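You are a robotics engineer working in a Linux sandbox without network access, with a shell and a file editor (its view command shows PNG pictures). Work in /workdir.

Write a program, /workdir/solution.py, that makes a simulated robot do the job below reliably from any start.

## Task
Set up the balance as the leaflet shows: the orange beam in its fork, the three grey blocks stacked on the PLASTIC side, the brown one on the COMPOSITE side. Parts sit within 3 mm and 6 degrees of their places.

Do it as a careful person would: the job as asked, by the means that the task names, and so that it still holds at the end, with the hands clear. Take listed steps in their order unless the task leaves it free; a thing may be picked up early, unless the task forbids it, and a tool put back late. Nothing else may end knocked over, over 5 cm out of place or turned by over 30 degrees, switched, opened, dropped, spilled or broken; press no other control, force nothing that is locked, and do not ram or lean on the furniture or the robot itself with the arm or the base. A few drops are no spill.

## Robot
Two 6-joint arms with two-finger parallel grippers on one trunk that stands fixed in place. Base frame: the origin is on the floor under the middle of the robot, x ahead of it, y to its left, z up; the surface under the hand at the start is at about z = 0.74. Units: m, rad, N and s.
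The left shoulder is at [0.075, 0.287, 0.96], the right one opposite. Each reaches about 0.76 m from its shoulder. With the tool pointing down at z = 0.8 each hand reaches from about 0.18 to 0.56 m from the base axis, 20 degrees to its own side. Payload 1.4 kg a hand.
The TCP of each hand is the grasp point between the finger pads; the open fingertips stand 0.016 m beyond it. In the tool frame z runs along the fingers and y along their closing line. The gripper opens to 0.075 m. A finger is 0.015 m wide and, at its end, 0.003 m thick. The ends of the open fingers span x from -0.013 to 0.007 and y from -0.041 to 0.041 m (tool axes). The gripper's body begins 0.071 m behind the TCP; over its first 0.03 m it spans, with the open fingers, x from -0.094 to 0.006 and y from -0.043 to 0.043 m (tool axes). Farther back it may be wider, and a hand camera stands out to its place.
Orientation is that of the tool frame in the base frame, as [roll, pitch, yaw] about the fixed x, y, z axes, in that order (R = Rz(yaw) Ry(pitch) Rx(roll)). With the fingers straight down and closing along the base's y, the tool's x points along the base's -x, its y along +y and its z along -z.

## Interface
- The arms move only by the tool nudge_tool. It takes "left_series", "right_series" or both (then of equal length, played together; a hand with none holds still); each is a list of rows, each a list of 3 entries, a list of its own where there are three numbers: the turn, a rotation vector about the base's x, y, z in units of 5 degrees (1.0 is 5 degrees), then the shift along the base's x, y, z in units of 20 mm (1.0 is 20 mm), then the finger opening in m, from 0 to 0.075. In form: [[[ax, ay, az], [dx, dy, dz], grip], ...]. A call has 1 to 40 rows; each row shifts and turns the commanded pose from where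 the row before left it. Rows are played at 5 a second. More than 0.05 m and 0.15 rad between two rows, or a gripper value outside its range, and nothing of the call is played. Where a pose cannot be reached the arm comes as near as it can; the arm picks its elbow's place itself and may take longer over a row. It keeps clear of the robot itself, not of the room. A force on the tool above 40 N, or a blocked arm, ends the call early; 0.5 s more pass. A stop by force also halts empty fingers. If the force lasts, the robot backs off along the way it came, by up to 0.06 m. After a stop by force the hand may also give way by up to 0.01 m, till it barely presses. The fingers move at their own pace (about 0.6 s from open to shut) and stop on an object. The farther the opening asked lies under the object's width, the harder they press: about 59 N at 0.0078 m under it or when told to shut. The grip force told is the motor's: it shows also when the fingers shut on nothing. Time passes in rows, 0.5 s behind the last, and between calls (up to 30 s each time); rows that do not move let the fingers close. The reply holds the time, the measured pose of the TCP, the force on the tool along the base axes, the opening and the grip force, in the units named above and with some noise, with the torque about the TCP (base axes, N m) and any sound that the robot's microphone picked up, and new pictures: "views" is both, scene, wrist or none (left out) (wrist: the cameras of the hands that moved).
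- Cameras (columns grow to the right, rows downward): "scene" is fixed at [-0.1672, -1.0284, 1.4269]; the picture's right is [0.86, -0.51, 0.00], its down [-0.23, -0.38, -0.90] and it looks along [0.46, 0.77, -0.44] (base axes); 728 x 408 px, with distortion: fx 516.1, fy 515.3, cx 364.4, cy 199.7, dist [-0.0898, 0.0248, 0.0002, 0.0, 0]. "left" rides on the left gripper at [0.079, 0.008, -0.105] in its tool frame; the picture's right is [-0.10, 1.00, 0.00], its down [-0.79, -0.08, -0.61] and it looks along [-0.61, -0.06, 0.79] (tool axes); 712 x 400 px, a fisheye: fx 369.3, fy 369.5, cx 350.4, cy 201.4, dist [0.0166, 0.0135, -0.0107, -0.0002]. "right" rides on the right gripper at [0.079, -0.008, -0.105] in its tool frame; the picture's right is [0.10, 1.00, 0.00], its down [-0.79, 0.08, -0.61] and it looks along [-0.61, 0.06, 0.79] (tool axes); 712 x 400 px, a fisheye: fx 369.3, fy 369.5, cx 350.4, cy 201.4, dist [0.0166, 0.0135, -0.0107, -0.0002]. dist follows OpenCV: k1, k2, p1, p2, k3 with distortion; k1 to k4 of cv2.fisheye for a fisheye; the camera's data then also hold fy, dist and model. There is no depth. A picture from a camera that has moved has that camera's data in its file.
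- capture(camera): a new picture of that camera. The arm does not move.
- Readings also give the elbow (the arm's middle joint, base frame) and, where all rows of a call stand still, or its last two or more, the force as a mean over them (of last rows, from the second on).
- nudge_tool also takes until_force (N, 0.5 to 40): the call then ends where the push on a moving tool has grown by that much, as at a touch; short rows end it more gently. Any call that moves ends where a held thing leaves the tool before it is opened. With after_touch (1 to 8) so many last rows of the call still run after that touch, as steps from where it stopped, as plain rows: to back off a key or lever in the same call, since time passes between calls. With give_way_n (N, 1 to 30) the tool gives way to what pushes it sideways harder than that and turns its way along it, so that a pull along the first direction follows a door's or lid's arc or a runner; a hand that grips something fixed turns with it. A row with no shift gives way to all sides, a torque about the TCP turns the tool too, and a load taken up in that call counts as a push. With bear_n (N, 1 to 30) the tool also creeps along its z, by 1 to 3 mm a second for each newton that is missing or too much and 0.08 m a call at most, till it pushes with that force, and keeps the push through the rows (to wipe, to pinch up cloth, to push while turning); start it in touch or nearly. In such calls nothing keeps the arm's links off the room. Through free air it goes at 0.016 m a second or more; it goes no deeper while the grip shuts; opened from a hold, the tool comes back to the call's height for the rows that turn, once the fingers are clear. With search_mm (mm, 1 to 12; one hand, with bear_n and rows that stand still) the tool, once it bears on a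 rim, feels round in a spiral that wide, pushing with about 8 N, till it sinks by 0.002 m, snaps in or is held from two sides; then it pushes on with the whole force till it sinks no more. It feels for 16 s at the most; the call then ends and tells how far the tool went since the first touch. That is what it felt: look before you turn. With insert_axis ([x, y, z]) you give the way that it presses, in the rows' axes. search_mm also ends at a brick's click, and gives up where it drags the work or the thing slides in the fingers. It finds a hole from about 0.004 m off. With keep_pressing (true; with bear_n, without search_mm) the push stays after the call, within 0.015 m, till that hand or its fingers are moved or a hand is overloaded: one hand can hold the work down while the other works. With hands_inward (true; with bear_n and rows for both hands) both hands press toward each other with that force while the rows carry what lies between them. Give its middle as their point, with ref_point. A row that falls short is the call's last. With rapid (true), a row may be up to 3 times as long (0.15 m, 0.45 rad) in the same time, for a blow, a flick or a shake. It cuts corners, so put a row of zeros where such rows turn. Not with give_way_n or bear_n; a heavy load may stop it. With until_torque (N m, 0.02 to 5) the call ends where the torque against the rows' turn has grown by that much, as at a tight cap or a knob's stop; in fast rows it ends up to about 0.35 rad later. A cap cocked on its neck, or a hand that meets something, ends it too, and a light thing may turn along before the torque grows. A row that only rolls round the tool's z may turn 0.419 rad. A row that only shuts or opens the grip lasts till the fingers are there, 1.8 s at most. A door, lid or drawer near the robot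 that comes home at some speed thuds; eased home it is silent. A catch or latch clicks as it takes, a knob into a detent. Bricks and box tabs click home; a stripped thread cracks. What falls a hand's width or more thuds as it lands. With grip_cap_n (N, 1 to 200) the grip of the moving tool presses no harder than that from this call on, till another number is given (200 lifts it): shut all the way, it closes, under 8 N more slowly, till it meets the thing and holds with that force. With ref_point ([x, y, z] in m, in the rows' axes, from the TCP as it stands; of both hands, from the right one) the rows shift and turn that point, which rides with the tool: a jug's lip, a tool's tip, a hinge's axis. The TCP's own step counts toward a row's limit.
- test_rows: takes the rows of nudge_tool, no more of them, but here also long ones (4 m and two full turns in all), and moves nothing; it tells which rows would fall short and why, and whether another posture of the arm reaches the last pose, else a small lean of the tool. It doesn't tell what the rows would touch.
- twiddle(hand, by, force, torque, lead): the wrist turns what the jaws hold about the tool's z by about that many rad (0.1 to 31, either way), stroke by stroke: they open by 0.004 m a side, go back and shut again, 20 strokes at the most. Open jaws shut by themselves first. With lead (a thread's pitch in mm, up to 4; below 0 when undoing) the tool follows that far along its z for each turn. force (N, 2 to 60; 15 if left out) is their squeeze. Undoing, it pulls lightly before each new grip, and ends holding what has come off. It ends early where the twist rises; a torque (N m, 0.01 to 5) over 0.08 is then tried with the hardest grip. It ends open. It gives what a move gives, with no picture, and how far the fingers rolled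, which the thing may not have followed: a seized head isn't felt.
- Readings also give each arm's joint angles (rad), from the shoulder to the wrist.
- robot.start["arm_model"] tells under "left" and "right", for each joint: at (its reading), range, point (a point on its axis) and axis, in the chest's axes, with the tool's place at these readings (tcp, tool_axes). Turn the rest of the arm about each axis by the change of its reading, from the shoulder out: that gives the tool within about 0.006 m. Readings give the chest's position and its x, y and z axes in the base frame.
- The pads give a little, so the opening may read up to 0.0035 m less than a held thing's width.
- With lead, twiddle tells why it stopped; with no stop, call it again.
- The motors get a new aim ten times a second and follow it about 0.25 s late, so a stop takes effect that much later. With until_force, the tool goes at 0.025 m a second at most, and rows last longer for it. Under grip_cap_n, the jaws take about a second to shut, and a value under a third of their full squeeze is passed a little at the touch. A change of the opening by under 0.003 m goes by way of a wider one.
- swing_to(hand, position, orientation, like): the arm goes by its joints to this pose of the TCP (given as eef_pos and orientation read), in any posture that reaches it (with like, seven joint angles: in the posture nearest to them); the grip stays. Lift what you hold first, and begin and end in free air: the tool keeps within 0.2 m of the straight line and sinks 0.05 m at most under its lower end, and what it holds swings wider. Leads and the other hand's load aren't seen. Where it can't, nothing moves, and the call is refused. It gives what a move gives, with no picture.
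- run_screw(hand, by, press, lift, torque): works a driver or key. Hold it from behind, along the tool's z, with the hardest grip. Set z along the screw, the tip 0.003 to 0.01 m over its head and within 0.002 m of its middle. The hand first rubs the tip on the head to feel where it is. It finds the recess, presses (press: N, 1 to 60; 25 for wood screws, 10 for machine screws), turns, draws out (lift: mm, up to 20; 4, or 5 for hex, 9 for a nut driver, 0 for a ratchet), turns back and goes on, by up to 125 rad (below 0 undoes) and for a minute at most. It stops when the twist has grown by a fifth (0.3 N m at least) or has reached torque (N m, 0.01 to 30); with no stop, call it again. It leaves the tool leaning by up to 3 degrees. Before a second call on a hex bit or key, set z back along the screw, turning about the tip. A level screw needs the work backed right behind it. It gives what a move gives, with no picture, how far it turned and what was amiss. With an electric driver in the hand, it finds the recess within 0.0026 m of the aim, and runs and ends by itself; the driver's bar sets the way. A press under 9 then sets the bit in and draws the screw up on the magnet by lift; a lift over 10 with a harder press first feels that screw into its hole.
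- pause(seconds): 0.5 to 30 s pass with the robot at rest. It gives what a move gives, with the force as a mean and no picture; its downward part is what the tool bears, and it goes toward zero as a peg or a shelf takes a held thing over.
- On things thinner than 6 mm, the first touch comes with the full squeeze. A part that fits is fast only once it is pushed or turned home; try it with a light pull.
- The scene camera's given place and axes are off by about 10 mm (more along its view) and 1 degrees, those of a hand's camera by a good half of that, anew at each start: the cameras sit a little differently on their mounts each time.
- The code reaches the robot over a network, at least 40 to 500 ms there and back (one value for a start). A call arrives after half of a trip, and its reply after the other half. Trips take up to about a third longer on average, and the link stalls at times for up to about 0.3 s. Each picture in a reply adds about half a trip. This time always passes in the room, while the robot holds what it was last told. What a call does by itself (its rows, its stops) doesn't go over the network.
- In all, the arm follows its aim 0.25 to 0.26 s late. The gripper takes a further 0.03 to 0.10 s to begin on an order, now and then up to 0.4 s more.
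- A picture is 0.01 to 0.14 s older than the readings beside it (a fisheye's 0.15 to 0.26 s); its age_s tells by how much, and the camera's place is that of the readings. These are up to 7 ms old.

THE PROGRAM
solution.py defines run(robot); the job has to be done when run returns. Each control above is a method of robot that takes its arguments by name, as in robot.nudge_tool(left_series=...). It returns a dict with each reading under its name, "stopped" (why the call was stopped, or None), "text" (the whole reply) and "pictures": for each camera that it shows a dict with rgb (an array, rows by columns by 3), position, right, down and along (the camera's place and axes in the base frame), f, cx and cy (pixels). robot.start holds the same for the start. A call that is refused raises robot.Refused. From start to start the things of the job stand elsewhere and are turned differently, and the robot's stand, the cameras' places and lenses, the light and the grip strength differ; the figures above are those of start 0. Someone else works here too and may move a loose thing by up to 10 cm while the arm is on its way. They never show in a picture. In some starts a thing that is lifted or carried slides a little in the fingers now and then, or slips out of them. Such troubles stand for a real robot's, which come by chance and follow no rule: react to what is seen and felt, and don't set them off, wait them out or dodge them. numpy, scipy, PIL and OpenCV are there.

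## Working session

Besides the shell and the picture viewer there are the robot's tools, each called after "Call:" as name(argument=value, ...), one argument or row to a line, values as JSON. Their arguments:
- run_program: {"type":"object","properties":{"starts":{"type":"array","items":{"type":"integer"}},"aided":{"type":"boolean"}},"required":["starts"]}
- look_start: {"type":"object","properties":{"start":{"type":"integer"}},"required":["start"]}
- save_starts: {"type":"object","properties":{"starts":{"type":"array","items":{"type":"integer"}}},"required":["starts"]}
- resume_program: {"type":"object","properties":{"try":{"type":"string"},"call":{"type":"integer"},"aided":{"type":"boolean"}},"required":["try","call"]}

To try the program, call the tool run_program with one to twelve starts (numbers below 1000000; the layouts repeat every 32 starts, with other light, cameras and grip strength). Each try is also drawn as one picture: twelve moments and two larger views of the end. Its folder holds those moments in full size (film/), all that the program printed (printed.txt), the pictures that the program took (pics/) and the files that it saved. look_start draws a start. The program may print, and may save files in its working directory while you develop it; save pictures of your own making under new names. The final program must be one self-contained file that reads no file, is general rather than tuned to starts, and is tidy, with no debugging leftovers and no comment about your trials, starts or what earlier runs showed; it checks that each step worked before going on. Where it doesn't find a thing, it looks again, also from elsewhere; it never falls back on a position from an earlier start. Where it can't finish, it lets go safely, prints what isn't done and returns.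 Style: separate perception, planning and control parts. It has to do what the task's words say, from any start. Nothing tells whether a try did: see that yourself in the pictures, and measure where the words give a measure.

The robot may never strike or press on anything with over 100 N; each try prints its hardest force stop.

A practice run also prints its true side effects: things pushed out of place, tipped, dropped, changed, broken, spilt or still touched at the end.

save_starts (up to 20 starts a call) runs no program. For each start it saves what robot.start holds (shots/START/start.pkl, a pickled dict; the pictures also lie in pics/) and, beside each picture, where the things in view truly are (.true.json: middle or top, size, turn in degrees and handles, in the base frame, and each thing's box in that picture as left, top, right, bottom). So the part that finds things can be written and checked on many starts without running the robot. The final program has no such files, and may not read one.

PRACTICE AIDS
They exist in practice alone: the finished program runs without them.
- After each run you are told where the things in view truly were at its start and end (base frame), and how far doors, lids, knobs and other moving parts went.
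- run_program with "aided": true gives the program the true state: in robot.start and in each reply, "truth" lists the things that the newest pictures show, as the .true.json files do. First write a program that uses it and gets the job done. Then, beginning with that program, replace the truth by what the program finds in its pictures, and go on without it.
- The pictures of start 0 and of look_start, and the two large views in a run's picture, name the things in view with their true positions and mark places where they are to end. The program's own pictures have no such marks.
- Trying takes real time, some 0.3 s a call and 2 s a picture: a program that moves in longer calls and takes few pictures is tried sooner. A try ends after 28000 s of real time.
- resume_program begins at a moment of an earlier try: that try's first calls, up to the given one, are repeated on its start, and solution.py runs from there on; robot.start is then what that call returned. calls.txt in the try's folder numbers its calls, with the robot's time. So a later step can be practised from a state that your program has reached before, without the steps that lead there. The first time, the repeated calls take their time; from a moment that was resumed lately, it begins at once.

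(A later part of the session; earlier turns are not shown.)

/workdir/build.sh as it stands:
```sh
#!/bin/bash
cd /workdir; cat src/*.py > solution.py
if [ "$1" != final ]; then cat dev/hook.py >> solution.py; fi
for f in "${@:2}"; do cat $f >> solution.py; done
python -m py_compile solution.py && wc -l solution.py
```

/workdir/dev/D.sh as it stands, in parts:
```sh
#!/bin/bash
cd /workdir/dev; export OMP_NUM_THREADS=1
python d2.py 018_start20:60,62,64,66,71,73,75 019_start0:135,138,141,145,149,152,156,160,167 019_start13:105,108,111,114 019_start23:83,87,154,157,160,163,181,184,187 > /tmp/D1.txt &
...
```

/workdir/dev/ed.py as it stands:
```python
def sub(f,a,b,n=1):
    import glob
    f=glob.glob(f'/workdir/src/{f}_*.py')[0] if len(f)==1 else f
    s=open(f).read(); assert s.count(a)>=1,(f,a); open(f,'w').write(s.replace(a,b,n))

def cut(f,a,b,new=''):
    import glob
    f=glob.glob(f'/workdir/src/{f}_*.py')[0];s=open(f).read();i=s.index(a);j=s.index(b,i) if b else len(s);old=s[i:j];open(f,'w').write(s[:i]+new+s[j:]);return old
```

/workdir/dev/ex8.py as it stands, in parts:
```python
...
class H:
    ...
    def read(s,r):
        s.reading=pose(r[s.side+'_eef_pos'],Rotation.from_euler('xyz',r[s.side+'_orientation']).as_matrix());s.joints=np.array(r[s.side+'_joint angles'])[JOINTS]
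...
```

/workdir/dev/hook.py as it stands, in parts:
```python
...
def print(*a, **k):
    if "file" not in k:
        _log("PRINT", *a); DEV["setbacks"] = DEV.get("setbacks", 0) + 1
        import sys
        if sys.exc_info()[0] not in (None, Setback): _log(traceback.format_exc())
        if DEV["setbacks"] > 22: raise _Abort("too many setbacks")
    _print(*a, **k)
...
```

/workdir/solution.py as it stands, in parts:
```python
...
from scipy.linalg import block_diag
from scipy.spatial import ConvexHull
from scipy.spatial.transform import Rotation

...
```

```bash
cd /workdir; cat src/d_search.py src/e_arm.py; sed -n 58,135p src/g_plan.py
```

```text
# ======================================================================================================================
# Perception: searching a picture for things that lie on the table
# ======================================================================================================================

def patch(xs, ys):
    """Points (m) that fill a rectangle or a line given in mm."""
    xs, ys = (np.linspace(a, b, int(abs(b - a)) + 1) for a, b in (xs, ys))
    return np.stack(np.meshgrid(xs, ys), -1).reshape(-1, 2) * MM


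def mirrored(*patches):
    return np.vstack([points * (x, y) for points in patches for x in (1, -1) for y in (1, -1)])


# What each thing shows when seen from above: (cue, height over the table in mm, points, weight).
MARKS = {
    BLOCK: [("edge along x", 20, mirrored(patch((0, 40), (22.5, 22.5))), 0.5),
            ("edge along y", 20, mirrored(patch((45, 45), (0, 18))), 0.5),
            ("edge", 20, mirrored(patch((0, 36), (0, 14))), -0.7)],
    BEAM: [("orange", 8, mirrored(patch((102, 148), (0, 45))), 0.7),
           ("orange", 76, mirrored(patch((0, 80), (0, 4))), 0.3),
           ("orange", 8, mirrored(patch((160, 170), (0, 60)), patch((100, 160), (58, 68))), -0.4)],
    STAND: [("navy", 10, mirrored(patch((0, 155), (0, 50))), 1.0),
            ("navy", 10, mirrored(patch((0, 190), (65, 85)), patch((170, 190), (0, 65))), -0.7)],
    LEAFLET: [("edge along x", 0, patch((-205, 205), (0, 0)), 1.0)]
    + [mark for height in (40, 90, 140, 190) for y in [0.58 * height] for mark in (
        ("pale", height, np.vstack([patch((x * 196, x * 208), (y, y)) for x in (-1, 1)]), 0.15),
        ("pale", height, np.vstack([patch((x * 212, x * 224), (y, y)) for x in (-1, 1)]), -0.15),
        ("pale", height, patch((-200, 200), (y, y)), 0.15),
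        ("edge", height, patch((-200, 200), (y - 10, y + 10)), 0.3))],
}

# How a thing may come to rest after a fall: its roll and pitch (degrees), and the height (mm) of its lowest corner.
STANCES = {
    BLOCK: [(0, 0, lift) for lift in (11, 22, 33, 50, 70, 90)] + [(0, pitch, 0) for pitch in (10, 22, 38, 60, 90)]
    + [(roll, 0, 0) for roll in (22, 45, 68, 90)] + [(roll, 18, 0) for roll in (-45, -22, 22, 45, 90)]
    + [(roll, pitch, lift) for roll, pitch in ((0, 22), (30, 0), (90, 0)) for lift in (11, 30)],
    BEAM: [(0, 0, lift) for lift in (0, 12, 24, 40)] + [(roll, 0, 0) for roll in (15, 35, 113)]
    + [(15, 0, 12), (0, 12, 0), (0, 24, 0)],
}


class TopView:
    """The picture as it would lie on level planes over the table, without what the known bodies hide."""

    CELL = 2.5 * MM
    XS, YS = np.arange(0.15, 0.98, CELL), np.arange(-0.8, 0.85, CELL)

    def __init__(self, view, bodies, outlined=()):
        """Of the outlined bodies only the edges are left out, as something may lie before them."""
        self.view = view
        self.free = np.ones(view.rgb.shape[:2], np.float32)
        for body in bodies:
            for solid in body.shape.solids:
                dense = np.vstack([np.linspace(solid.corners[i], solid.corners[j], 6) for i, j, _, _ in solid.edges])
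                placed = apply(view.frame_of(body), dense)
                if (placed[:, 2] > 0).any():
                    hull = cv2.convexHull(view.project(placed[placed[:, 2] > 0]).astype(np.int32))
                    cv2.fillConvexPoly(self.free, hull, 0)
        self.free = cv2.erode(self.free, np.ones((7, 7)))
        for body in outlined:
            for pixel in visible_edges(view, body, outlined)[2]:
                cv2.circle(self.free, np.round(pixel).astype(int), 2, 0, -1)
        self.layer = functools.cache(self._layer)

    def grid(self, height):
        return np.stack(np.meshgrid(self.XS, self.YS, [TABLE + height * MM], indexing="ij"), -1)[:, :, 0]

    def _layer(self, height):
        pixels = self.view.project(apply(inverse(self.view.camera.pose), self.grid(height))).astype(np.float32)
        valid = cv2.erode(cv2.remap(self.free, pixels, None, cv2.INTER_NEAREST), np.ones((3, 3)))
        rgb = self.view.colours(pixels) + 5
        shade = np.log(rgb.mean(2))
        return rgb, valid, [cv2.Sobel(shade, -1, 1 - axis, axis, scale=1 / 8) for axis in (1, 0)]

    def bare_table(self):
        """The points of the table's plane that show its colour."""
        rgb, valid, _ = self.layer(0)
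        shade = np.log(rgb / NEUTRAL)
        return self.grid(0)[(valid > 0) & (np.abs(shade).max(2) < 0.35) & (np.ptp(shade, axis=2) < 0.13)]

    def cue(self, name, height, yaw):
        rgb, valid, (slope_x, slope_y) = self.layer(height)
        red, green, blue = np.moveaxis(rgb, 2, 0)
        if name == "orange":
            return valid * np.clip(((red - green) / (red + green) - 0.2) / 0.1, -0.3, 1)
        if name == "navy":
            return valid * np.clip(np.minimum(blue / red - 1.1, 0.6 - green / NEUTRAL) / 0.12, -0.3, 1)
        if name == "pale":
            return valid * np.clip(np.minimum(1.25 - red / blue, green / NEUTRAL - 0.5) / 0.25, -1, 1)
        if name == "edge":
            return valid * np.clip(np.hypot(slope_x, slope_y) / 0.03 - 0.3, 0, 1)
        across = yaw + (np.pi / 2 if name == "edge along x" else 0)
        slope = np.abs(slope_x * np.float32(np.cos(across)) + slope_y * np.float32(np.sin(across)))
        return valid * cv2.dilate(np.clip((slope - 0.5 * np.hypot(slope_x, slope_y)) / 0.012, 0, 1), np.ones((2, 2)))

    def candidates(self, shape, yaws, count, least=0.35):
        """The poses on the table at which the shape's marks fit best."""
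        scores = []
        for yaw in yaws:
            score = 0
            for name, height, points, weight in MARKS[shape]:
                cells = np.round(points @ turn((0, 0, yaw))[:2, :2].T / self.CELL).astype(int)
                half = np.abs(cells).max()
                kernel = np.zeros((2 * half + 1, 2 * half + 1), np.float32)
                np.add.at(kernel, tuple((cells + half).T), weight / len(points))
                score = score + cv2.filter2D(self.cue(name, height, yaw), -1, kernel, borderType=cv2.BORDER_CONSTANT)
            scores.append(score)
        best, found = np.max(scores, 0), []
        while len(found) < count and best.max() > least:
            i, j = np.unravel_index(best.argmax(), best.shape)
            found.append(shape.on_table(self.XS[i], self.YS[j], yaws[np.argmax([score[i, j] for score in scores])]))
            cv2.circle(best, (int(j), int(i)), 6, -1, -1)
        return found

    def fallen_candidates(self, shape, area):
        """For each stance of the shape, the pose over the area (a mask of cells) at which its upper side fits best."""
        margin, (rows, columns) = 70, np.nonzero(area)
        cue = functools.cache(lambda *which: np.pad(self.cue(*which), margin))
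        found = []
        for roll, pitch, lift in STANCES[shape] if area.any() else []:
            stance = pose((0, 0, lift * MM)) @ shape.on_table(0, 0, 0, (roll, pitch))
            upper = np.flatnonzero(np.maximum(shape.face_a @ stance[2, :3], shape.face_b @ stance[2, :3]) > 0.65)
            upper = upper[np.linspace(0, len(upper) - 1, 36).astype(int)]
            rim = shape.points[upper]
            marks = ([("edge along x", rim, 1), ("edge", (rim + rim.mean(0))[::3] / 2, -2)] if shape is BLOCK
                     else [("orange", rim - 2 * MM * (shape.face_a + shape.face_b)[upper], 1)])
            options = []
            for yaw in np.arange(0, 360 if roll % 90 or pitch % 90 or shape is BEAM else 180, 8) * DEG:
                place = flat_pose(0, 0, 0, yaw) @ stance
                ways = shape.along[upper] @ place[:3, :3].T
                angles = np.round(np.arctan2(ways[:, 1], ways[:, 0]) / (22.5 * DEG)) % 8 * 22.5 * DEG
                score = np.zeros((np.ptp(rows) + 1, np.ptp(columns) + 1), np.float32)
                for name, points, weight in marks:
                    for (x, y, z), angle in zip(apply(place, points), angles * (name == "edge along x")):
                        i, j = margin + rows.min() + round(x / self.CELL), margin + columns.min() + round(y / self.CELL)
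                        layer = cue(name, 6 * round((z - TABLE) / (6 * MM)), angle)
                        cv2.scaleAdd(layer[i:i + score.shape[0], j:j + score.shape[1]], weight / len(rim), score, score)
                scores = score[rows - rows.min(), columns - columns.min()]
                best = scores.argmax()
                options.append((scores[best], shifted(place, (self.XS[rows[best]], self.YS[columns[best]], 0))))
            found.append(max(options, key=lambda option: option[0]))
        return [place for score, place in found if score > 0.35]


def block_colour(view, block, bodies):
    """"grey" or "brown" by the block's best shown upper face, None where that is not plainly one of them."""
    eye = inverse(view.frame_of(block))[:3, 3]
    axis = np.argmax(np.abs(eye) / BLOCK_SIZE * (np.sign(eye) * block.pose[2, :3] > 0.4))
    points = np.insert(mirrored(patch((0, 35), (0, 35)))[::53] / (50 * MM), axis, np.sign(eye[axis]), 1) * BLOCK.high
    points = points[view.unhidden(block, points, bodies)]
    if len(points) < 20:
        return None
    colours = view.colours(view.project(apply(view.frame_of(block), points))[None])[0]
    red, green, blue = np.median(colours, 0)
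    if np.percentile(np.abs(colours[:, 1] - green), 85) > 0.16 * green or green < 0.2 * NEUTRAL:
        return None
    if abs(red - blue) < 0.11 * (red + blue):
        return "grey"
    is_brown = 0.08 < (red - green) / (red + green) < 0.22 and 0.72 < (red - green) / (green - blue + 1) < 2
    return "brown" if is_brown else None


# ======================================================================================================================
# Kinematics: where the joints put the tool, and where it truly is
# ======================================================================================================================

JOINTS = [0, 1, 3, 4, 5, 6]  # the entries of a reading that belong to real joints


class Arm:
    """The kinematics of one arm. Its methods take many postures or poses at once."""

    def __init__(self, start, side):
        model = start["arm_model"][side]
        chest = pose(start["chest position"], np.array(start["chest axes"]).T)
        self.rest, self.range = np.array(model["at"])[JOINTS], np.array(model["range"])[JOINTS]
        self.points = apply(chest, np.array(model["point"])[JOINTS])
        self.axes = unit(np.array(model["axis"])[JOINTS] @ chest[:3, :3].T)
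        self.tool = chest @ pose(model["tcp"], Rotation.from_matrix(np.array(model["tool_axes"]).T).as_matrix())
        wrist = self.points[5] + self.axes[5] * (self.axes[5] @ (self.points[4] - self.points[5]))
        self.wrist = apply(inverse(self.tool), wrist)[0]
        links = np.diff([*self.points[:4], wrist], axis=0)
        self.links = np.linalg.norm(np.cross(links, self.axes[1]), axis=1)
        self.links[0] = np.hypot(*links[0, :2])
        self.rest_angles = self._angles(self.tool[None])[0]
        nudged = self._angles(self.chain(self.rest + 0.01 * np.eye(6))[0])
        self.angles_per_joint = np.round(wrapped(nudged - self.rest_angles) / 0.01)

    def chain(self, joints):
        """The tool's poses, and the points and axes of the joints."""
        frames = np.tile(np.eye(4), (len(joints), 1, 1))
        points, axes = [], []
        for point, axis, angle in zip(self.points, self.axes, (joints - self.rest).T):
            points.append(frames[:, :3, :3] @ point + frames[:, :3, 3])
            axes.append(frames[:, :3, :3] @ axis)
            step = np.tile(np.eye(4), (len(joints), 1, 1))
            step[:, :3, :3] = Rotation.from_rotvec(np.outer(angle, axis)).as_matrix()
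            step[:, :3, 3] = point - step[:, :3, :3] @ point
            frames = frames @ step
        return frames @ self.tool, np.stack(points, 1), np.stack(axes, 1)

    def _angles(self, tools):
        """The arm's heading, the angles of its three links in their plane, and the tool's swing and roll."""
        wrist = tools[:, :3, :3] @ self.wrist + tools[:, :3, 3] - (*self.points[0, :2], self.points[1, 2])
        outward = unit(wrist * (1, 1, 0))
        across = np.cross((0, 0, 1), outward)
        fingers = tools[:, :3, 2]
        last = np.angle((fingers * outward).sum(1) + 1j * fingers[:, 2])
        shoulder, upper, fore, short = self.links
        span = (wrist * outward).sum(1) - shoulder + 1j * wrist[:, 2] - short * np.exp(1j * last)
        cosine = (upper ** 2 + np.abs(span) ** 2 - fore ** 2) / (2 * upper * np.abs(span))
        first = np.angle(span) + np.arccos(np.clip(cosine, -1, 1))
        second = np.angle(span - upper * np.exp(1j * first))
        swing = np.arcsin(np.clip((fingers * across).sum(1), -1, 1))
        roll = np.arctan2((tools[:, :3, 0] * across).sum(1), (tools[:, :3, 1] * across).sum(1))
        return np.c_[np.arctan2(outward[:, 1], outward[:, 0]), first, second - first, last - second, swing, roll]

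    def solve(self, tools):
        """The joints for the poses; where one is too far away, the arm is stretched toward it."""
        changes = wrapped(self._angles(np.asarray(tools)) - self.rest_angles)
        return self.rest + changes @ np.linalg.inv(self.angles_per_joint)

    def room(self, joints):
        """How far (rad) each posture is from a joint's limit or a straight elbow; below zero it is out of reach."""
        bend = -(self.rest_angles + (joints - self.rest) @ self.angles_per_joint)[:, 2]
        return np.c_[joints - self.range[:, 0], self.range[:, 1] - joints, bend - 0.35].min(1)

    def load(self, joints):
        """The torque (N m) that the arm's own weight puts on each joint."""
        tools, points, axes = self.chain(joints)
        weights = ((1, points[:, 1:3].mean(1), 13), (2, points[:, 2:4].mean(1), 10), (3, points[:, 4], 4),
                   (5, apply(tools, np.array([[-0.04, 0, -0.1]]))[:, 0], 7))
        return sum((np.cross(centres[:, None] - points, (0, 0, -newtons)) * axes).sum(2) * (np.arange(6) <= last_joint)
                   for last_joint, centres, newtons in weights)


class Calibration:
    """What the pictures have taught about the difference between an arm's reading and its tool's true pose."""

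    # The likely sizes of the errors: joint offsets, the joints' give under load, the tool's mounting, the arm's place.
    SIZES = np.r_[np.array([3, 2, 2, 2, 2, 2]) * DEG, 0, 0.003, 0.003, 0.01, 0.01, 0.01, twist(3, 1.5), 0.03, 0.03]
    UNEXPLAINED = spread(1.5, 0.35)

    def __init__(self, arm):
        self.arm = arm
        self.errors, self.covariance = np.zeros(len(self.SIZES)), np.diag(self.SIZES ** 2)
        self.remainder = np.zeros(6)  # what the errors left unexplained in the last picture
        self.begun = False

    def _strayed(self, reading, errors):
        joints = self.arm.solve([reading])
        tools = self.arm.chain(joints + errors[:, :6] + errors[:, 6:12] * self.arm.load(joints))[0]
        return [shifted(stepped(tool, error[12:18]), (*error[18:], 0)) for tool, error in zip(tools, errors)]

    def tool(self, reading):
        return stepped(self._strayed(reading, self.errors[None])[0], self.remainder)

    def joints(self, tools):
        """The joint readings at which the tool truly has these poses."""
        mounting = stepped(stepped(np.eye(4), self.errors[12:18]), self.remainder)
        joints = self.arm.solve(pose((*-self.errors[18:], 0)) @ np.asarray(tools) @ inverse(mounting))
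        return joints - self.errors[:6] - self.errors[6:12] * self.arm.load(joints)

    def room(self, tools):
        return self.arm.room(self.joints(tools))

    def _linearised(self, reading):
        tool, *nudged = self._strayed(reading, self.errors + 1e-5 * np.eye(len(self.errors) + 1, len(self.errors), -1))
        slopes = np.array([twist_between(tool, other) for other in nudged]).T / 1e-5
        return tool, slopes, slopes @ self.covariance @ slopes.T + self.UNEXPLAINED

    def prior(self, reading):
        tool, _, covariance = self._linearised(reading)
        return tool, covariance

    def learn(self, reading, seen, seen_covariance):
        """Takes in the tool's pose as a fit that began with the prior has found it."""
        tool, slopes, covariance = self._linearised(reading)
        gain = self.covariance @ slopes.T @ np.linalg.inv(covariance)
        self.errors = self.errors + gain @ twist_between(tool, seen)
        self.covariance = self.covariance - gain @ (covariance - seen_covariance) @ gain.T
        self.remainder = twist_between(self._strayed(reading, self.errors[None])[0], seen)
        self.begun = True
# ======================================================================================================================
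# Planning: grasps, places to set things down, and ways between them
# ======================================================================================================================

# tool: the tool's pose in the thing's frame; back: the way out in that frame; opening: of the fingers on the way in;
# stance: in which the thing is let go on the table.
Grasp = collections.namedtuple("Grasp", "tool back opening stance", defaults=[UPRIGHT])
Pick = collections.namedtuple("Pick", "hand thing grasp turned")  # turned: the thing's frame for the grasp, in its own


def grasp_from_above(x, z, lean, opening):
    """Closes along the thing's y, with the fingertips at this x and z (mm)."""
    leaning = tool_pose((0, 0, 0), 0, lean * DEG)
    tool = shifted(leaning, np.array([x, 0, z]) * MM - leaning[:3, :3] @ FINGERTIP)
    return Grasp(tool, np.array([-15, 0, 42]) * MM, opening * MM)


def grasp_from_beside(x, y, slant, stance=UPRIGHT):
    """Closes along the thing's z, with the grasp point at this x and y (mm) and the camera toward its middle."""
    level = np.array([(-np.sign(x), 0, 0), (0, 0, np.sign(x)), (0, 1, 0)], float).T
    tool = pose(np.array([x, y, 0]) * MM, turn((0, 0, slant * DEG)) @ level)
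    return Grasp(tool, -55 * MM * tool[:3, 2], 50 * MM, stance)


def grasp_on_tray(end, lean):
    """Closes on the long walls of one of the beam's trays."""
    tool, back, opening, _ = grasp_from_above(-33, -69.5, lean, 70)
    across = flat_pose(end * TRAY_ARM * MM, 0, 0, np.pi / 2)
    return Grasp(across @ tool, across[:3, :3] @ back, opening)


# In the order of preference. Only a block that is held near one end, by leaning fingers, gets past the beam's leg.
# A block that stands on its narrow side is taken across its thickness and let go so tilted that it falls flat.
GRASPS = {
    BLOCK: [grasp_from_above(x, -1.5, lean, opening) for opening in (70, 57)
            for x, lean in ((-28, 35), (-28, 41), (-8, 5), (-5, 20), (-28, 15), (0, 35))]
    + [grasp_from_beside(x, -19, slant, (-45, 0)) for slant in (0, 25, -25) for x in (-5, 5)],
    BEAM: [grasp_from_above(-58, -9, lean, 44) for lean in (15, 30, 0)] + [grasp_on_tray(end, 35) for end in (-1, 1)]
    + [grasp_from_beside(x, -4, slant) for slant in (0, 15, -15) for x in (-40, 40)]
    + [grasp_from_above(x, -9, lean, 44) for x, lean in ((-70, 35), (-35, 30), (35, 20))]
    + [grasp_from_beside(x, -12, 0) for x in (-40, 40)],
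}
SYMMETRIES = {BEAM: [np.eye(4), HALF_TURN],
              BLOCK: [np.eye(4), HALF_TURN, np.diag([1, -1, -1, 1]), np.diag([-1, 1, -1, 1])]}
WIDTHS = {BLOCK: BLOCK_SIZE, BEAM: (53, 10, 22)}    # between the fingers, as they close along x, y or z
SKEWS = {BLOCK: (0, 14, -14, 26, -26), BEAM: (0,)}  # degrees; a block turns into line as the fingers close
LIFT = {BLOCK: 0.025, BEAM: 0.035}                  # how far a thing goes straight up from its place


def line(start, end, step=0.01):
    count = int(max(distance(start, end) / step, np.linalg.norm(turn_vector(inverse(start) @ end)) / (4 * step))) + 2
    return np.array([blend(start, end, share) for share in np.linspace(0, 1, count)])


def arc(hand, start, end, level, step=0.012):
    """Poses from start to end: round the shoulder with the load kept level, or else straight by the joints."""
    centre = hand.shoulder * (1, 1, 0)

    def polar(tool):
        x, y, z = tool[:3, 3] - centre
        bearing, heading = np.arctan2(y, x), np.arctan2(-tool[1, 0], -tool[0, 0])
        tilt = turn_vector(inverse(tool_pose((0, 0, 0), heading)) @ tool)
        return np.r_[np.hypot(x, y), bearing, z, wrapped(heading - bearing), tilt]

    def cartesian(radius, bearing, z, heading, *tilt):
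        position = centre + (radius * np.cos(bearing), radius * np.sin(bearing), z)
        return stepped(tool_pose(position, bearing + heading), (0, 0, 0, *tilt))

    joints = hand.arm.solve([start, end])
    count = int(max(distance(start, end), np.abs(joints[1] - joints[0]).max() / 4) / step) + 2
    if level:
        return np.array([cartesian(*row) for row in np.linspace(polar(start), polar(end), count)])
    return hand.arm.chain(np.linspace(*joints, count))[0]


def ways(rises, retreats, manners):
    """The kinds of route, the shortest first: how high, how far drawn back at each end, whither, and how across."""
    kinds = itertools.product(rises, retreats, (False, True), manners)
```

```bash
cd /workdir; python - <<'E'
import ast,re,collections
s=open('solution.py').read();t=ast.parse(s)
names=set()
for n in ast.walk(t):
    if isinstance(n,(ast.FunctionDef,ast.ClassDef)): names.add(n.name)
    if isinstance(n,ast.Name) and isinstance(n.ctx,ast.Store): names.add(n.id)
    if isinstance(n,ast.Attribute) and isinstance(n.ctx,ast.Store): names.add(n.attr)
    if isinstance(n,ast.alias): names.add(n.asname or n.name)
print([n for n in names if len(re.findall(r'\b'+re.escape(n)+r'\b',s))<2])
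print(re.findall(r'.*(?:truth|open\(|pickle|\.save|imwrite|DEV).*',s))
E
md5sum solution.py; cp solution.py bak/final_1.py
```

```text
['run', 'ConvexHull']
[]
991f4f74e888cd77aa8d572df333f8fe  solution.py
```

Call:
run_program(
  starts=[200,201,202,203,204,205,206,207,208,209,210,211],
)

```text
start 200: the program ran to its end; ended at 488 s after 211 calls; force stops 0; side effects: none; picture: runs/029_start200/film.png
truly, at the start (base frame, m): orange beam middle [0.34, 0.248, 0.781], turned 88.0 degrees; plastic block middle [0.332, -0.147, 0.75], turned -33.0 degrees; plastic block middle [0.371, -0.388, 0.75], turned -16.0 degrees; plastic block middle [0.332, 0.024, 0.75], turned -40.0 degrees; composite block middle [0.369, -0.274, 0.75], turned -46.0 degrees; balance leaflet middle [0.596, -0.345, 0.873], turned -90.0 degrees; balance stand middle [0.477, 0.04, 0.796], turned -90.0 degrees
truly, at the end (base frame, m): orange beam middle [0.476, 0.04, 0.807], turned 90.0 degrees; plastic block middle [0.478, 0.165, 0.8], turned 90.0 degrees; plastic block middle [0.478, 0.166, 0.82], turned -90.0 degrees; plastic block middle [0.476, 0.166, 0.78], turned 90.0 degrees; composite block middle [0.477, -0.085, 0.78], turned -90.0 degrees; balance leaflet middle [0.596, -0.345, 0.873], turned -90.0 degrees; vice jaw middle [0.082, -0.73, 0.95], slid to -0.0 (shut 0.0, open 0.08)
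truly, parts that move: vice jaw slides from 0 (shut) to 80 (open) mm: -0 at the start, -0 to -0 on the way, -0 at the end; vice screw bar turns from 0 (shut) to 200 (open) degrees: -0 at the start, -0 to -0 on the way, -0 at the end
Setback: the grey is no longer where it was.

start 201: the program ran to its end; ended at 571 s after 221 calls; force stops 0; side effects: none; picture: runs/029_start201/film.png
truly, at the start (base frame, m): orange beam middle [0.465, 0.462, 0.781], turned 117.0 degrees; plastic block middle [0.383, -0.057, 0.75], turned 80.0 degrees; plastic block middle [0.36, -0.264, 0.75], turned -166.0 degrees; plastic block middle [0.396, 0.037, 0.75], turned -59.0 degrees; composite block middle [0.468, -0.261, 0.75], turned 130.0 degrees; balance stand middle [0.527, 0.09, 0.796], turned -90.0 degrees; balance leaflet middle [0.646, -0.295, 0.873], turned -90.0 degrees
truly, at the end (base frame, m): orange beam middle [0.527, 0.09, 0.807], turned -90.0 degrees; plastic block middle [0.527, 0.215, 0.8], turned 90.0 degrees; plastic block middle [0.527, 0.215, 0.82], turned 90.0 degrees; plastic block middle [0.527, 0.216, 0.78], turned -90.0 degrees; composite block middle [0.526, -0.034, 0.78], turned 90.0 degrees; vice jaw middle [0.132, -0.68, 0.95], slid to -0.0 (shut 0.0, open 0.08); balance leaflet middle [0.646, -0.295, 0.873], turned -90.0 degrees
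truly, parts that move: vice jaw slides from 0 (shut) to 80 (open) mm: -0 at the start, -0 to -0 on the way, -0 at the end; vice screw bar turns from 0 (shut) to 200 (open) degrees: -0 at the start, -0 to -0 on the way, -0 at the end
Setback: there is no free way for the left hand.
Setback: the grey is no longer where it was.

start 202: the program ran to its end; ended at 575 s after 289 calls; force stops 0; side effects: none; picture: runs/029_start202/film.png
truly, at the start (base frame, m): orange beam middle [0.543, 0.472, 0.781], turned -66.0 degrees; plastic block middle [0.501, -0.165, 0.75], turned 126.0 degrees; plastic block middle [0.53, -0.275, 0.75], turned -131.0 degrees; plastic block middle [0.492, 0.134, 0.75], turned 80.0 degrees; composite block middle [0.499, 0.013, 0.75], turned -64.0 degrees; vice jaw middle [0.233, -0.68, 0.95], slid to -0.0 (shut 0.0, open 0.08); vice screw bar middle [0.158, -0.68, 0.926], turned to -0.0 degrees (shut 0.0, open 200.0)
truly, at the end (base frame, m): orange beam middle [0.627, 0.09, 0.807], turned -90.0 degrees; plastic block middle [0.626, 0.214, 0.8], turned 90.0 degrees; plastic block middle [0.626, 0.214, 0.82], turned -89.0 degrees; plastic block middle [0.627, 0.216, 0.78], turned 90.0 degrees; composite block middle [0.627, -0.034, 0.779], turned -90.0 degrees; vice jaw middle [0.233, -0.68, 0.95], slid to -0.0 (shut 0.0, open 0.08); vice screw bar middle [0.158, -0.68, 0.926], turned to -0.0 degrees (shut 0.0, open 200.0)
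truly, parts that move: vice jaw slides from 0 (shut) to 80 (open) mm: -0 at the start, -0 to -0 on the way, -0 at the end; vice screw bar turns from 0 (shut) to 200 (open) degrees: -0 at the start, -0 to -0 on the way, -0 at the end
Setback: the beam is no longer where it was.

start 203: the program ran to its end; ended at 446 s after 193 calls; force stops 0; side effects: none; picture: runs/029_start203/film.png
truly, at the start (base frame, m): orange beam middle [0.556, 0.371, 0.781], turned -147.0 degrees; plastic block middle [0.388, -0.099, 0.75], turned -96.0 degrees; plastic block middle [0.482, -0.38, 0.75], turned -29.0 degrees; plastic block middle [0.41, 0.167, 0.75], turned 173.0 degrees; composite block middle [0.414, -0.253, 0.75], turned 112.0 degrees; balance stand middle [0.527, 0.04, 0.796], turned -90.0 degrees; balance leaflet middle [0.646, -0.345, 0.873], turned -90.0 degrees
truly, at the end (base frame, m): orange beam middle [0.527, 0.04, 0.807], turned 90.0 degrees; plastic block middle [0.528, 0.165, 0.8], turned -90.0 degrees; plastic block middle [0.527, 0.165, 0.82], turned -90.0 degrees; plastic block middle [0.528, 0.165, 0.78], turned -90.0 degrees; composite block middle [0.526, -0.085, 0.78], turned 90.0 degrees; vice jaw middle [0.132, -0.73, 0.95], slid to -0.0 (shut 0.0, open 0.08); balance leaflet middle [0.646, -0.345, 0.873], turned -90.0 degrees; vice screw bar middle [0.058, -0.73, 0.926], turned to -0.0 degrees (shut 0.0, open 200.0)
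truly, parts that move: vice jaw slides from 0 (shut) to 80 (open) mm: -0 at the start, -0 to -0 on the way, -0 at the end; vice screw bar turns from 0 (shut) to 200 (open) degrees: -0 at the start, -0 to -0 on the way, -0 at the end

start 204: the program ran to its end; ended at 560 s after 253 calls; force stops 0; side effects: none; picture: runs/029_start204/film.png
truly, at the start (base frame, m): orange beam middle [0.587, 0.474, 0.781], turned -124.0 degrees; plastic block middle [0.417, -0.063, 0.75], turned 61.0 degrees; plastic block middle [0.46, -0.289, 0.75], turned -163.0 degrees; plastic block middle [0.476, 0.171, 0.75], turned 10.0 degrees; composite block middle [0.536, -0.144, 0.75], turned 151.0 degrees; balance stand middle [0.577, 0.14, 0.796], turned -90.0 degrees; balance leaflet middle [0.696, -0.245, 0.873], turned -90.0 degrees
truly, at the end (base frame, m): orange beam middle [0.577, 0.14, 0.807], turned -90.0 degrees; plastic block middle [0.577, 0.264, 0.8], turned 90.0 degrees; plastic block middle [0.578, 0.265, 0.82], turned -90.0 degrees; plastic block middle [0.577, 0.266, 0.78], turned 90.0 degrees; composite block middle [0.576, 0.016, 0.78], turned 90.0 degrees; vice jaw middle [0.183, -0.63, 0.95], slid to -0.0 (shut 0.0, open 0.08); vice screw bar middle [0.108, -0.63, 0.926], turned to -0.0 degrees (shut 0.0, open 200.0)
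truly, parts that move: vice jaw slides from 0 (shut) to 80 (open) mm: -0 at the start, -0 to -0 on the way, -0 at the end; vice screw bar turns from 0 (shut) to 200 (open) degrees: -0 at the start, -0 to -0 on the way, -0 at the end
Setback: the left arm was stopped (stopped in row 10 (left hand): the held thing left the tool; the commanded pose is now the measured one).
Setback: the left arm was stopped (stopped in row 10 (left hand): the held thing left the tool; the commanded pose is now the measured one).

start 205: the program ran to its end; ended at 547 s after 199 calls; force stops 0; side effects: none; picture: runs/029_start205/film.png
truly, at the start (base frame, m): orange beam middle [0.462, 0.349, 0.781], turned 170.0 degrees; plastic block middle [0.34, -0.147, 0.75], turned -142.0 degrees; plastic block middle [0.34, -0.409, 0.75], turned -65.0 degrees; plastic block middle [0.31, 0.151, 0.75], turned -165.0 degrees; composite block middle [0.34, -0.279, 0.75], turned 110.0 degrees; balance leaflet middle [0.571, -0.348, 0.873], turned -89.0 degrees; balance stand middle [0.477, 0.04, 0.796], turned -90.0 degrees
truly, at the end (base frame, m): orange beam middle [0.477, 0.04, 0.807], turned 90.0 degrees; plastic block middle [0.477, 0.164, 0.801], turned -90.0 degrees; plastic block middle [0.477, 0.165, 0.821], turned 90.0 degrees; plastic block middle [0.477, 0.165, 0.781], turned -90.0 degrees; composite block middle [0.477, -0.085, 0.779], turned 90.0 degrees; balance leaflet middle [0.571, -0.348, 0.873], turned -89.0 degrees; vice jaw middle [0.082, -0.73, 0.95], slid to -0.0 (shut 0.0, open 0.08); vice screw bar middle [0.008, -0.73, 0.926], turned to -0.0 degrees (shut 0.0, open 200.0)
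truly, parts that move: vice jaw slides from 0 (shut) to 80 (open) mm: -0 at the start, -0 to -0 on the way, -0 at the end; vice screw bar turns from 0 (shut) to 200 (open) degrees: -0 at the start, -0 to -0 on the way, -0 at the end
Setback: the grey is no longer where it was.

start 206: the program ran to its end; ended at 537 s after 254 calls; force stops 0; side effects: none; picture: runs/029_start206/film.png
truly, at the start (base frame, m): orange beam middle [0.496, 0.259, 0.781], turned -170.0 degrees; plastic block middle [0.389, -0.257, 0.75], turned 139.0 degrees; plastic block middle [0.486, -0.358, 0.75], turned 176.0 degrees; plastic block middle [0.391, -0.078, 0.75], turned 40.0 degrees; composite block middle [0.373, -0.392, 0.75], turned 176.0 degrees; balance leaflet middle [0.646, -0.395, 0.873], turned -90.0 degrees; balance stand middle [0.527, -0.01, 0.796], turned -90.0 degrees
truly, at the end (base frame, m): orange beam middle [0.527, -0.01, 0.807], turned 90.0 degrees; plastic block middle [0.529, 0.115, 0.8], turned 90.0 degrees; plastic block middle [0.528, 0.116, 0.82], turned 91.0 degrees; plastic block middle [0.527, 0.114, 0.78], turned 90.0 degrees; composite block middle [0.526, -0.135, 0.78], turned -91.0 degrees; balance leaflet middle [0.646, -0.395, 0.873], turned -90.0 degrees; vice jaw middle [0.132, -0.78, 0.95], slid to -0.0 (shut 0.0, open 0.08)
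truly, parts that move: vice jaw slides from 0 (shut) to 80 (open) mm: -0 at the start, -0 to -0 on the way, -0 at the end
Setback: the grey would not go to its place.

start 207: the program ran to its end; ended at 612 s after 262 calls; force stops 0; side effects: none; picture: runs/029_start207/film.png
truly, at the start (base frame, m): orange beam middle [0.551, 0.414, 0.781], turned -13.0 degrees; plastic block middle [0.399, 0.014, 0.75], turned 172.0 degrees; plastic block middle [0.444, -0.281, 0.75], turned -49.0 degrees; plastic block middle [0.392, 0.22, 0.75], turned 137.0 degrees; composite block middle [0.368, -0.174, 0.75], turned 93.0 degrees; balance stand middle [0.527, 0.09, 0.796], turned -90.0 degrees; balance leaflet middle [0.646, -0.295, 0.873], turned -90.0 degrees
truly, at the end (base frame, m): orange beam middle [0.526, 0.09, 0.807], turned -90.0 degrees; plastic block middle [0.527, 0.214, 0.801], turned -90.0 degrees; plastic block middle [0.527, 0.214, 0.821], turned -90.0 degrees; plastic block middle [0.526, 0.215, 0.781], turned 90.0 degrees; composite block middle [0.526, -0.036, 0.779], turned 90.0 degrees; vice jaw middle [0.132, -0.68, 0.95], slid to -0.0 (shut 0.0, open 0.08); balance leaflet middle [0.646, -0.295, 0.873], turned -90.0 degrees
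truly, parts that move: vice jaw slides from 0 (shut) to 80 (open) mm: -0 at the start, -0 to -0 on the way, -0 at the end; vice screw bar turns from 0 (shut) to 200 (open) degrees: -0 at the start, -0 to -0 on the way, -0 at the end
Setback: the right arm was stopped (stopped in row 20 (right hand): the held thing left the tool; the commanded pose is now the measured one).

start 208: the program ran to its end; ended at 467 s after 211 calls; force stops 0; side effects: none; picture: runs/029_start208/film.png
truly, at the start (base frame, m): orange beam middle [0.6, 0.394, 0.781], turned 115.0 degrees; plastic block middle [0.4, -0.184, 0.75], turned -119.0 degrees; plastic block middle [0.379, -0.089, 0.75], turned 92.0 degrees; plastic block middle [0.395, 0.183, 0.75], turned -36.0 degrees; composite block middle [0.45, -0.396, 0.75], turned 101.0 degrees; balance stand middle [0.527, 0.04, 0.796], turned -90.0 degrees; balance leaflet middle [0.646, -0.345, 0.873], turned -90.0 degrees
truly, at the end (base frame, m): orange beam middle [0.527, 0.04, 0.807], turned 90.0 degrees; plastic block middle [0.527, 0.164, 0.8], turned -90.0 degrees; plastic block middle [0.527, 0.164, 0.82], turned 90.0 degrees; plastic block middle [0.527, 0.165, 0.78], turned -90.0 degrees; composite block middle [0.527, -0.084, 0.78], turned 90.0 degrees; vice jaw middle [0.132, -0.73, 0.95], slid to -0.0 (shut 0.0, open 0.08); balance leaflet middle [0.646, -0.345, 0.873], turned -90.0 degrees
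truly, parts that move: vice jaw slides from 0 (shut) to 80 (open) mm: -0 at the start, -0 to -0 on the way, -0 at the end; vice screw bar turns from 0 (shut) to 200 (open) degrees: -0 at the start, -0 to -0 on the way, -0 at the end
Setback: the left arm was stopped (stopped in row 1 (left hand): the held thing left the tool; the commanded pose is now the measured one).
Setback: the brown is no longer where it was.

start 209: the program ran to its end; ended at 624 s after 288 calls; force stops 0; side effects: none; picture: runs/029_start209/film.png
truly, at the start (base frame, m): orange beam middle [0.669, 0.408, 0.781], turned 139.0 degrees; plastic block middle [0.581, -0.42, 0.75], turned 37.0 degrees; plastic block middle [0.467, -0.429, 0.75], turned -141.0 degrees; plastic block middle [0.482, 0.068, 0.75], turned 31.0 degrees; composite block middle [0.552, -0.271, 0.75], turned 71.0 degrees; vice jaw middle [0.232, -0.68, 0.95], slid to -0.0 (shut 0.0, open 0.08); vice screw bar middle [0.158, -0.68, 0.926], turned to -0.0 degrees (shut 0.0, open 200.0)
truly, at the end (base frame, m): orange beam middle [0.627, 0.09, 0.807], turned 90.0 degrees; plastic block middle [0.628, 0.215, 0.8], turned 90.0 degrees; plastic block middle [0.628, 0.215, 0.82], turned 90.0 degrees; plastic block middle [0.627, 0.215, 0.78], turned 90.0 degrees; composite block middle [0.627, -0.035, 0.78], turned 90.0 degrees; vice jaw middle [0.232, -0.68, 0.95], slid to -0.0 (shut 0.0, open 0.08); vice screw bar middle [0.158, -0.68, 0.926], turned to -0.0 degrees (shut 0.0, open 200.0)
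truly, parts that move: vice jaw slides from 0 (shut) to 80 (open) mm: -0 at the start, -0 to -0 on the way, -0 at the end; vice screw bar turns from 0 (shut) to 200 (open) degrees: -0 at the start, -0 to -0 on the way, -0 at the end
Setback: the left arm was stopped (stopped in row 19 (left hand): the held thing left the tool; the commanded pose is now the measured one).
Setback: the left arm was stopped (stopped in row 8 (left hand): the held thing left the tool; the commanded pose is now the measured one).

start 210: the program ran to its end; ended at 656 s after 305 calls; force stops 0; side effects: none; picture: runs/029_start210/film.png
truly, at the start (base frame, m): orange beam middle [0.62, 0.44, 0.781], turned -132.0 degrees; plastic block middle [0.486, -0.039, 0.75], turned -65.0 degrees; plastic block middle [0.485, -0.351, 0.75], turned -179.0 degrees; plastic block middle [0.496, 0.1, 0.75], turned -114.0 degrees; composite block middle [0.514, -0.218, 0.75], turned -109.0 degrees; balance stand middle [0.627, 0.09, 0.796], turned -90.0 degrees
truly, at the end (base frame, m): orange beam middle [0.627, 0.09, 0.807], turned 90.0 degrees; plastic block middle [0.625, 0.215, 0.8], turned -90.0 degrees; plastic block middle [0.626, 0.215, 0.82], turned -90.0 degrees; plastic block middle [0.626, 0.215, 0.78], turned -90.0 degrees; composite block middle [0.626, -0.035, 0.78], turned -90.0 degrees; vice jaw middle [0.232, -0.68, 0.95], slid to -0.0 (shut 0.0, open 0.08); vice screw bar middle [0.158, -0.68, 0.926], turned to -0.0 degrees (shut 0.0, open 200.0)
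truly, parts that move: vice jaw slides from 0 (shut) to 80 (open) mm: -0 at the start, -0 to -0 on the way, -0 at the end; vice screw bar turns from 0 (shut) to 200 (open) degrees: -0 at the start, -0 to -0 on the way, -0 at the end
Setback: the beam is no longer where it was.
Setback: the left camera does not show the grey where it should be.
Setback: the left arm was stopped (stopped in row 1 (left hand): the held thing left the tool; the commanded pose is now the measured one).

start 211: the program ran to its end; ended at 462 s after 202 calls; force stops 0; side effects: none; picture: runs/029_start211/film.png
truly, at the start (base frame, m): orange beam middle [0.61, 0.408, 0.781], turned 143.0 degrees; plastic block middle [0.49, -0.103, 0.75], turned 46.0 degrees; plastic block middle [0.549, -0.368, 0.75], turned 141.0 degrees; plastic block middle [0.511, 0.016, 0.75], turned -32.0 degrees; composite block middle [0.5, -0.246, 0.75], turned 57.0 degrees; vice jaw middle [0.232, -0.73, 0.95], slid to -0.0 (shut 0.0, open 0.08); vice screw bar middle [0.158, -0.73, 0.926], turned to -0.0 degrees (shut 0.0, open 200.0); balance stand middle [0.627, 0.04, 0.796], turned -90.0 degrees
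truly, at the end (base frame, m): orange beam middle [0.626, 0.04, 0.807], turned 90.0 degrees; plastic block middle [0.627, 0.165, 0.8], turned 90.0 degrees; plastic block middle [0.627, 0.164, 0.82], turned 90.0 degrees; plastic block middle [0.626, 0.166, 0.78], turned 90.0 degrees; composite block middle [0.626, -0.084, 0.78], turned 90.0 degrees; vice jaw middle [0.232, -0.73, 0.95], slid to -0.0 (shut 0.0, open 0.08)
truly, parts that move: vice jaw slides from 0 (shut) to 80 (open) mm: -0 at the start, -0 to -0 on the way, -0 at the end; vice screw bar turns from 0 (shut) to 200 (open) degrees: -0 at the start, -0 to -0 on the way, -0 at the end
Setback: the grey is no longer where it was.
```

View /workdir/runs/029_start201/film.png

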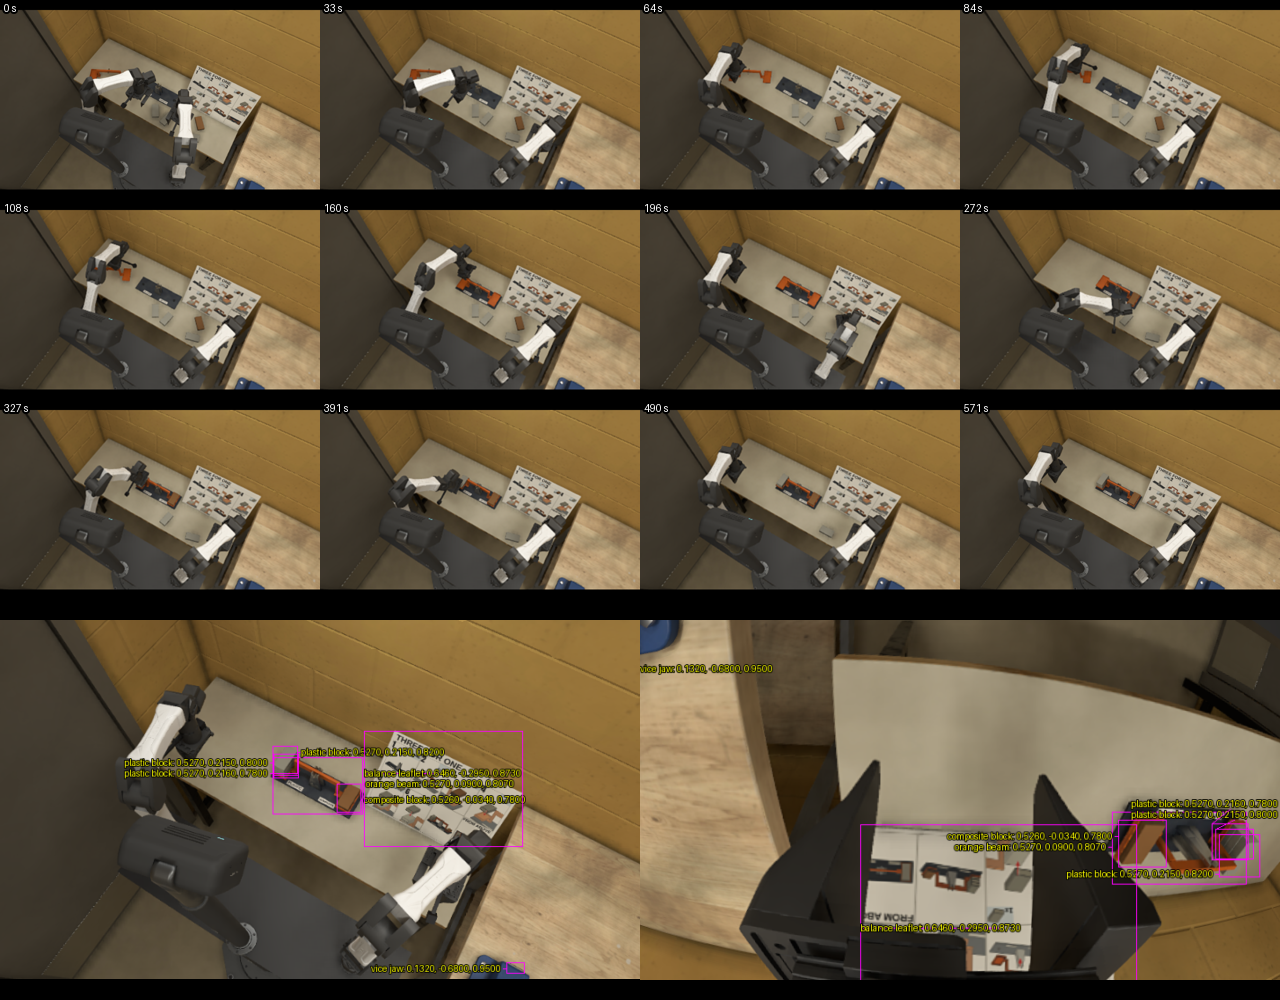

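```bash
cd /workdir; cat runs/029_start201/printed.txt; ls runs/029_start201; cut -c1-110 runs/029_start201/calls.txt | sed -n 15,60p; cat dev/tru.py | head -30
```

```text
Setback: there is no free way for the left hand.
Setback: the grey is no longer where it was.
calls.txt
film
film.png
pics
printed.txt
solution.py
15 53.0 s capture
16 57.6 s nudge_tool
17 57.9 s capture
18 64.0 s nudge_tool
19 66.0 s nudge_tool
20 71.8 s nudge_tool
21 72.2 s capture
22 76.3 s nudge_tool
23 77.9 s nudge_tool
24 78.2 s capture
25 81.8 s nudge_tool
26 83.5 s nudge_tool
27 84.9 s nudge_tool
28 85.2 s capture
29 87.1 s nudge_tool
30 88.5 s nudge_tool
31 90.0 s nudge_tool
32 90.3 s capture
33 92.2 s nudge_tool
34 92.5 s capture
35 94.2 s nudge_tool
36 96.9 s nudge_tool
37 97.2 s capture
38 108.0 s nudge_tool
39 111.2 s nudge_tool
40 111.5 s capture
41 129.2 s nudge_tool
42 135.8 s nudge_tool
43 136.1 s capture
44 141.4 s nudge_tool
45 141.7 s capture
46 144.6 s nudge_tool
47 144.9 s capture
48 148.0 s nudge_tool
49 148.3 s capture
50 151.2 s nudge_tool
51 151.5 s capture
52 153.7 s nudge_tool
53 156.8 s nudge_tool
54 157.1 s capture
55 159.9 s nudge_tool
56 163.9 s nudge_tool
57 164.3 s capture
58 175.5 s nudge_tool
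59 176.8 s nudge_tool
60 181.1 s nudge_tool
import pickle,glob,sys,numpy as np
for r in sorted(glob.glob('/workdir/runs/'+sys.argv[1])):
    try: O=pickle.load(open(r+'/dev.pkl','rb'))['obs']
    except Exception: continue
    S=next((t for o in O for t in (o['truth'] or []) if 'stand' in t['name']),None)
    if not S: continue
    s=np.array(S['centre']);last={}
    for o in O:
        for t in o['truth'] or []:
            c=np.array(t.get('centre',(0,0,0)))
            if 'beam' in t['name']: last['beam']=(c-(s[0],s[1],.807))*1e3,t['yaw'],t['tilt']
            if 'composite' in t['name']: last['br']=(c-(s[0],s[1]-.125,.78))*1e3,t['yaw'],t['tilt']
            if 'plastic' in t['name']:
                k=int(round((c[2]-.78)/.02-(.2 if o is not O[-1] else 0)));d=(c-(s[0],s[1]+.125,.78+.02*k))*1e3
                if np.abs(d).max()<12 and 0<=k<3: last[f'g{k}']=d,t['yaw'],t['tilt']
    print(r.split('/')[-1],' '.join(f"{k}({','.join('%d'%round(x) for x in v[0])})" for k,v in sorted(last.items())),'yaw',last['beam'][1]%180,'max %.1f'%max(np.linalg.norm(v[0]) for v in last.values()))
```

```bash
cd /workdir; python - <<'E'
import sys; sys.path.insert(0,'/workdir/dev')
from ed import *
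sub('a','from scipy.spatial import ConvexHull\n','')
E
./build.sh final; awk 'length>120' solution.py; grep -nEi '(#|""").*\b(trial|try|tries|run|runs|start|starts|earlier|debug|todo)\b' solution.py | cut -c1-150; md5sum solution.py; cp solution.py bak/final_2.py; cp -r src bak/src_17
```

```text
1942 solution.py
243:    """x runs along the beam and y along its pin; the origin is the middle of the pin."""
253:    """x runs from PLASTIC to COMPOSITE and the labels lie at -y; the origin is on the table under the fork."""
1054:    """Whether it is so with room to spare, also as seen from the stand and from the last of the earlier things."""
1136:    """Poses from start to end: round the shoulder with the load kept level, or else straight by the joints."""
2672a82b3b3bcceb0a8074746a201896  solution.py
```

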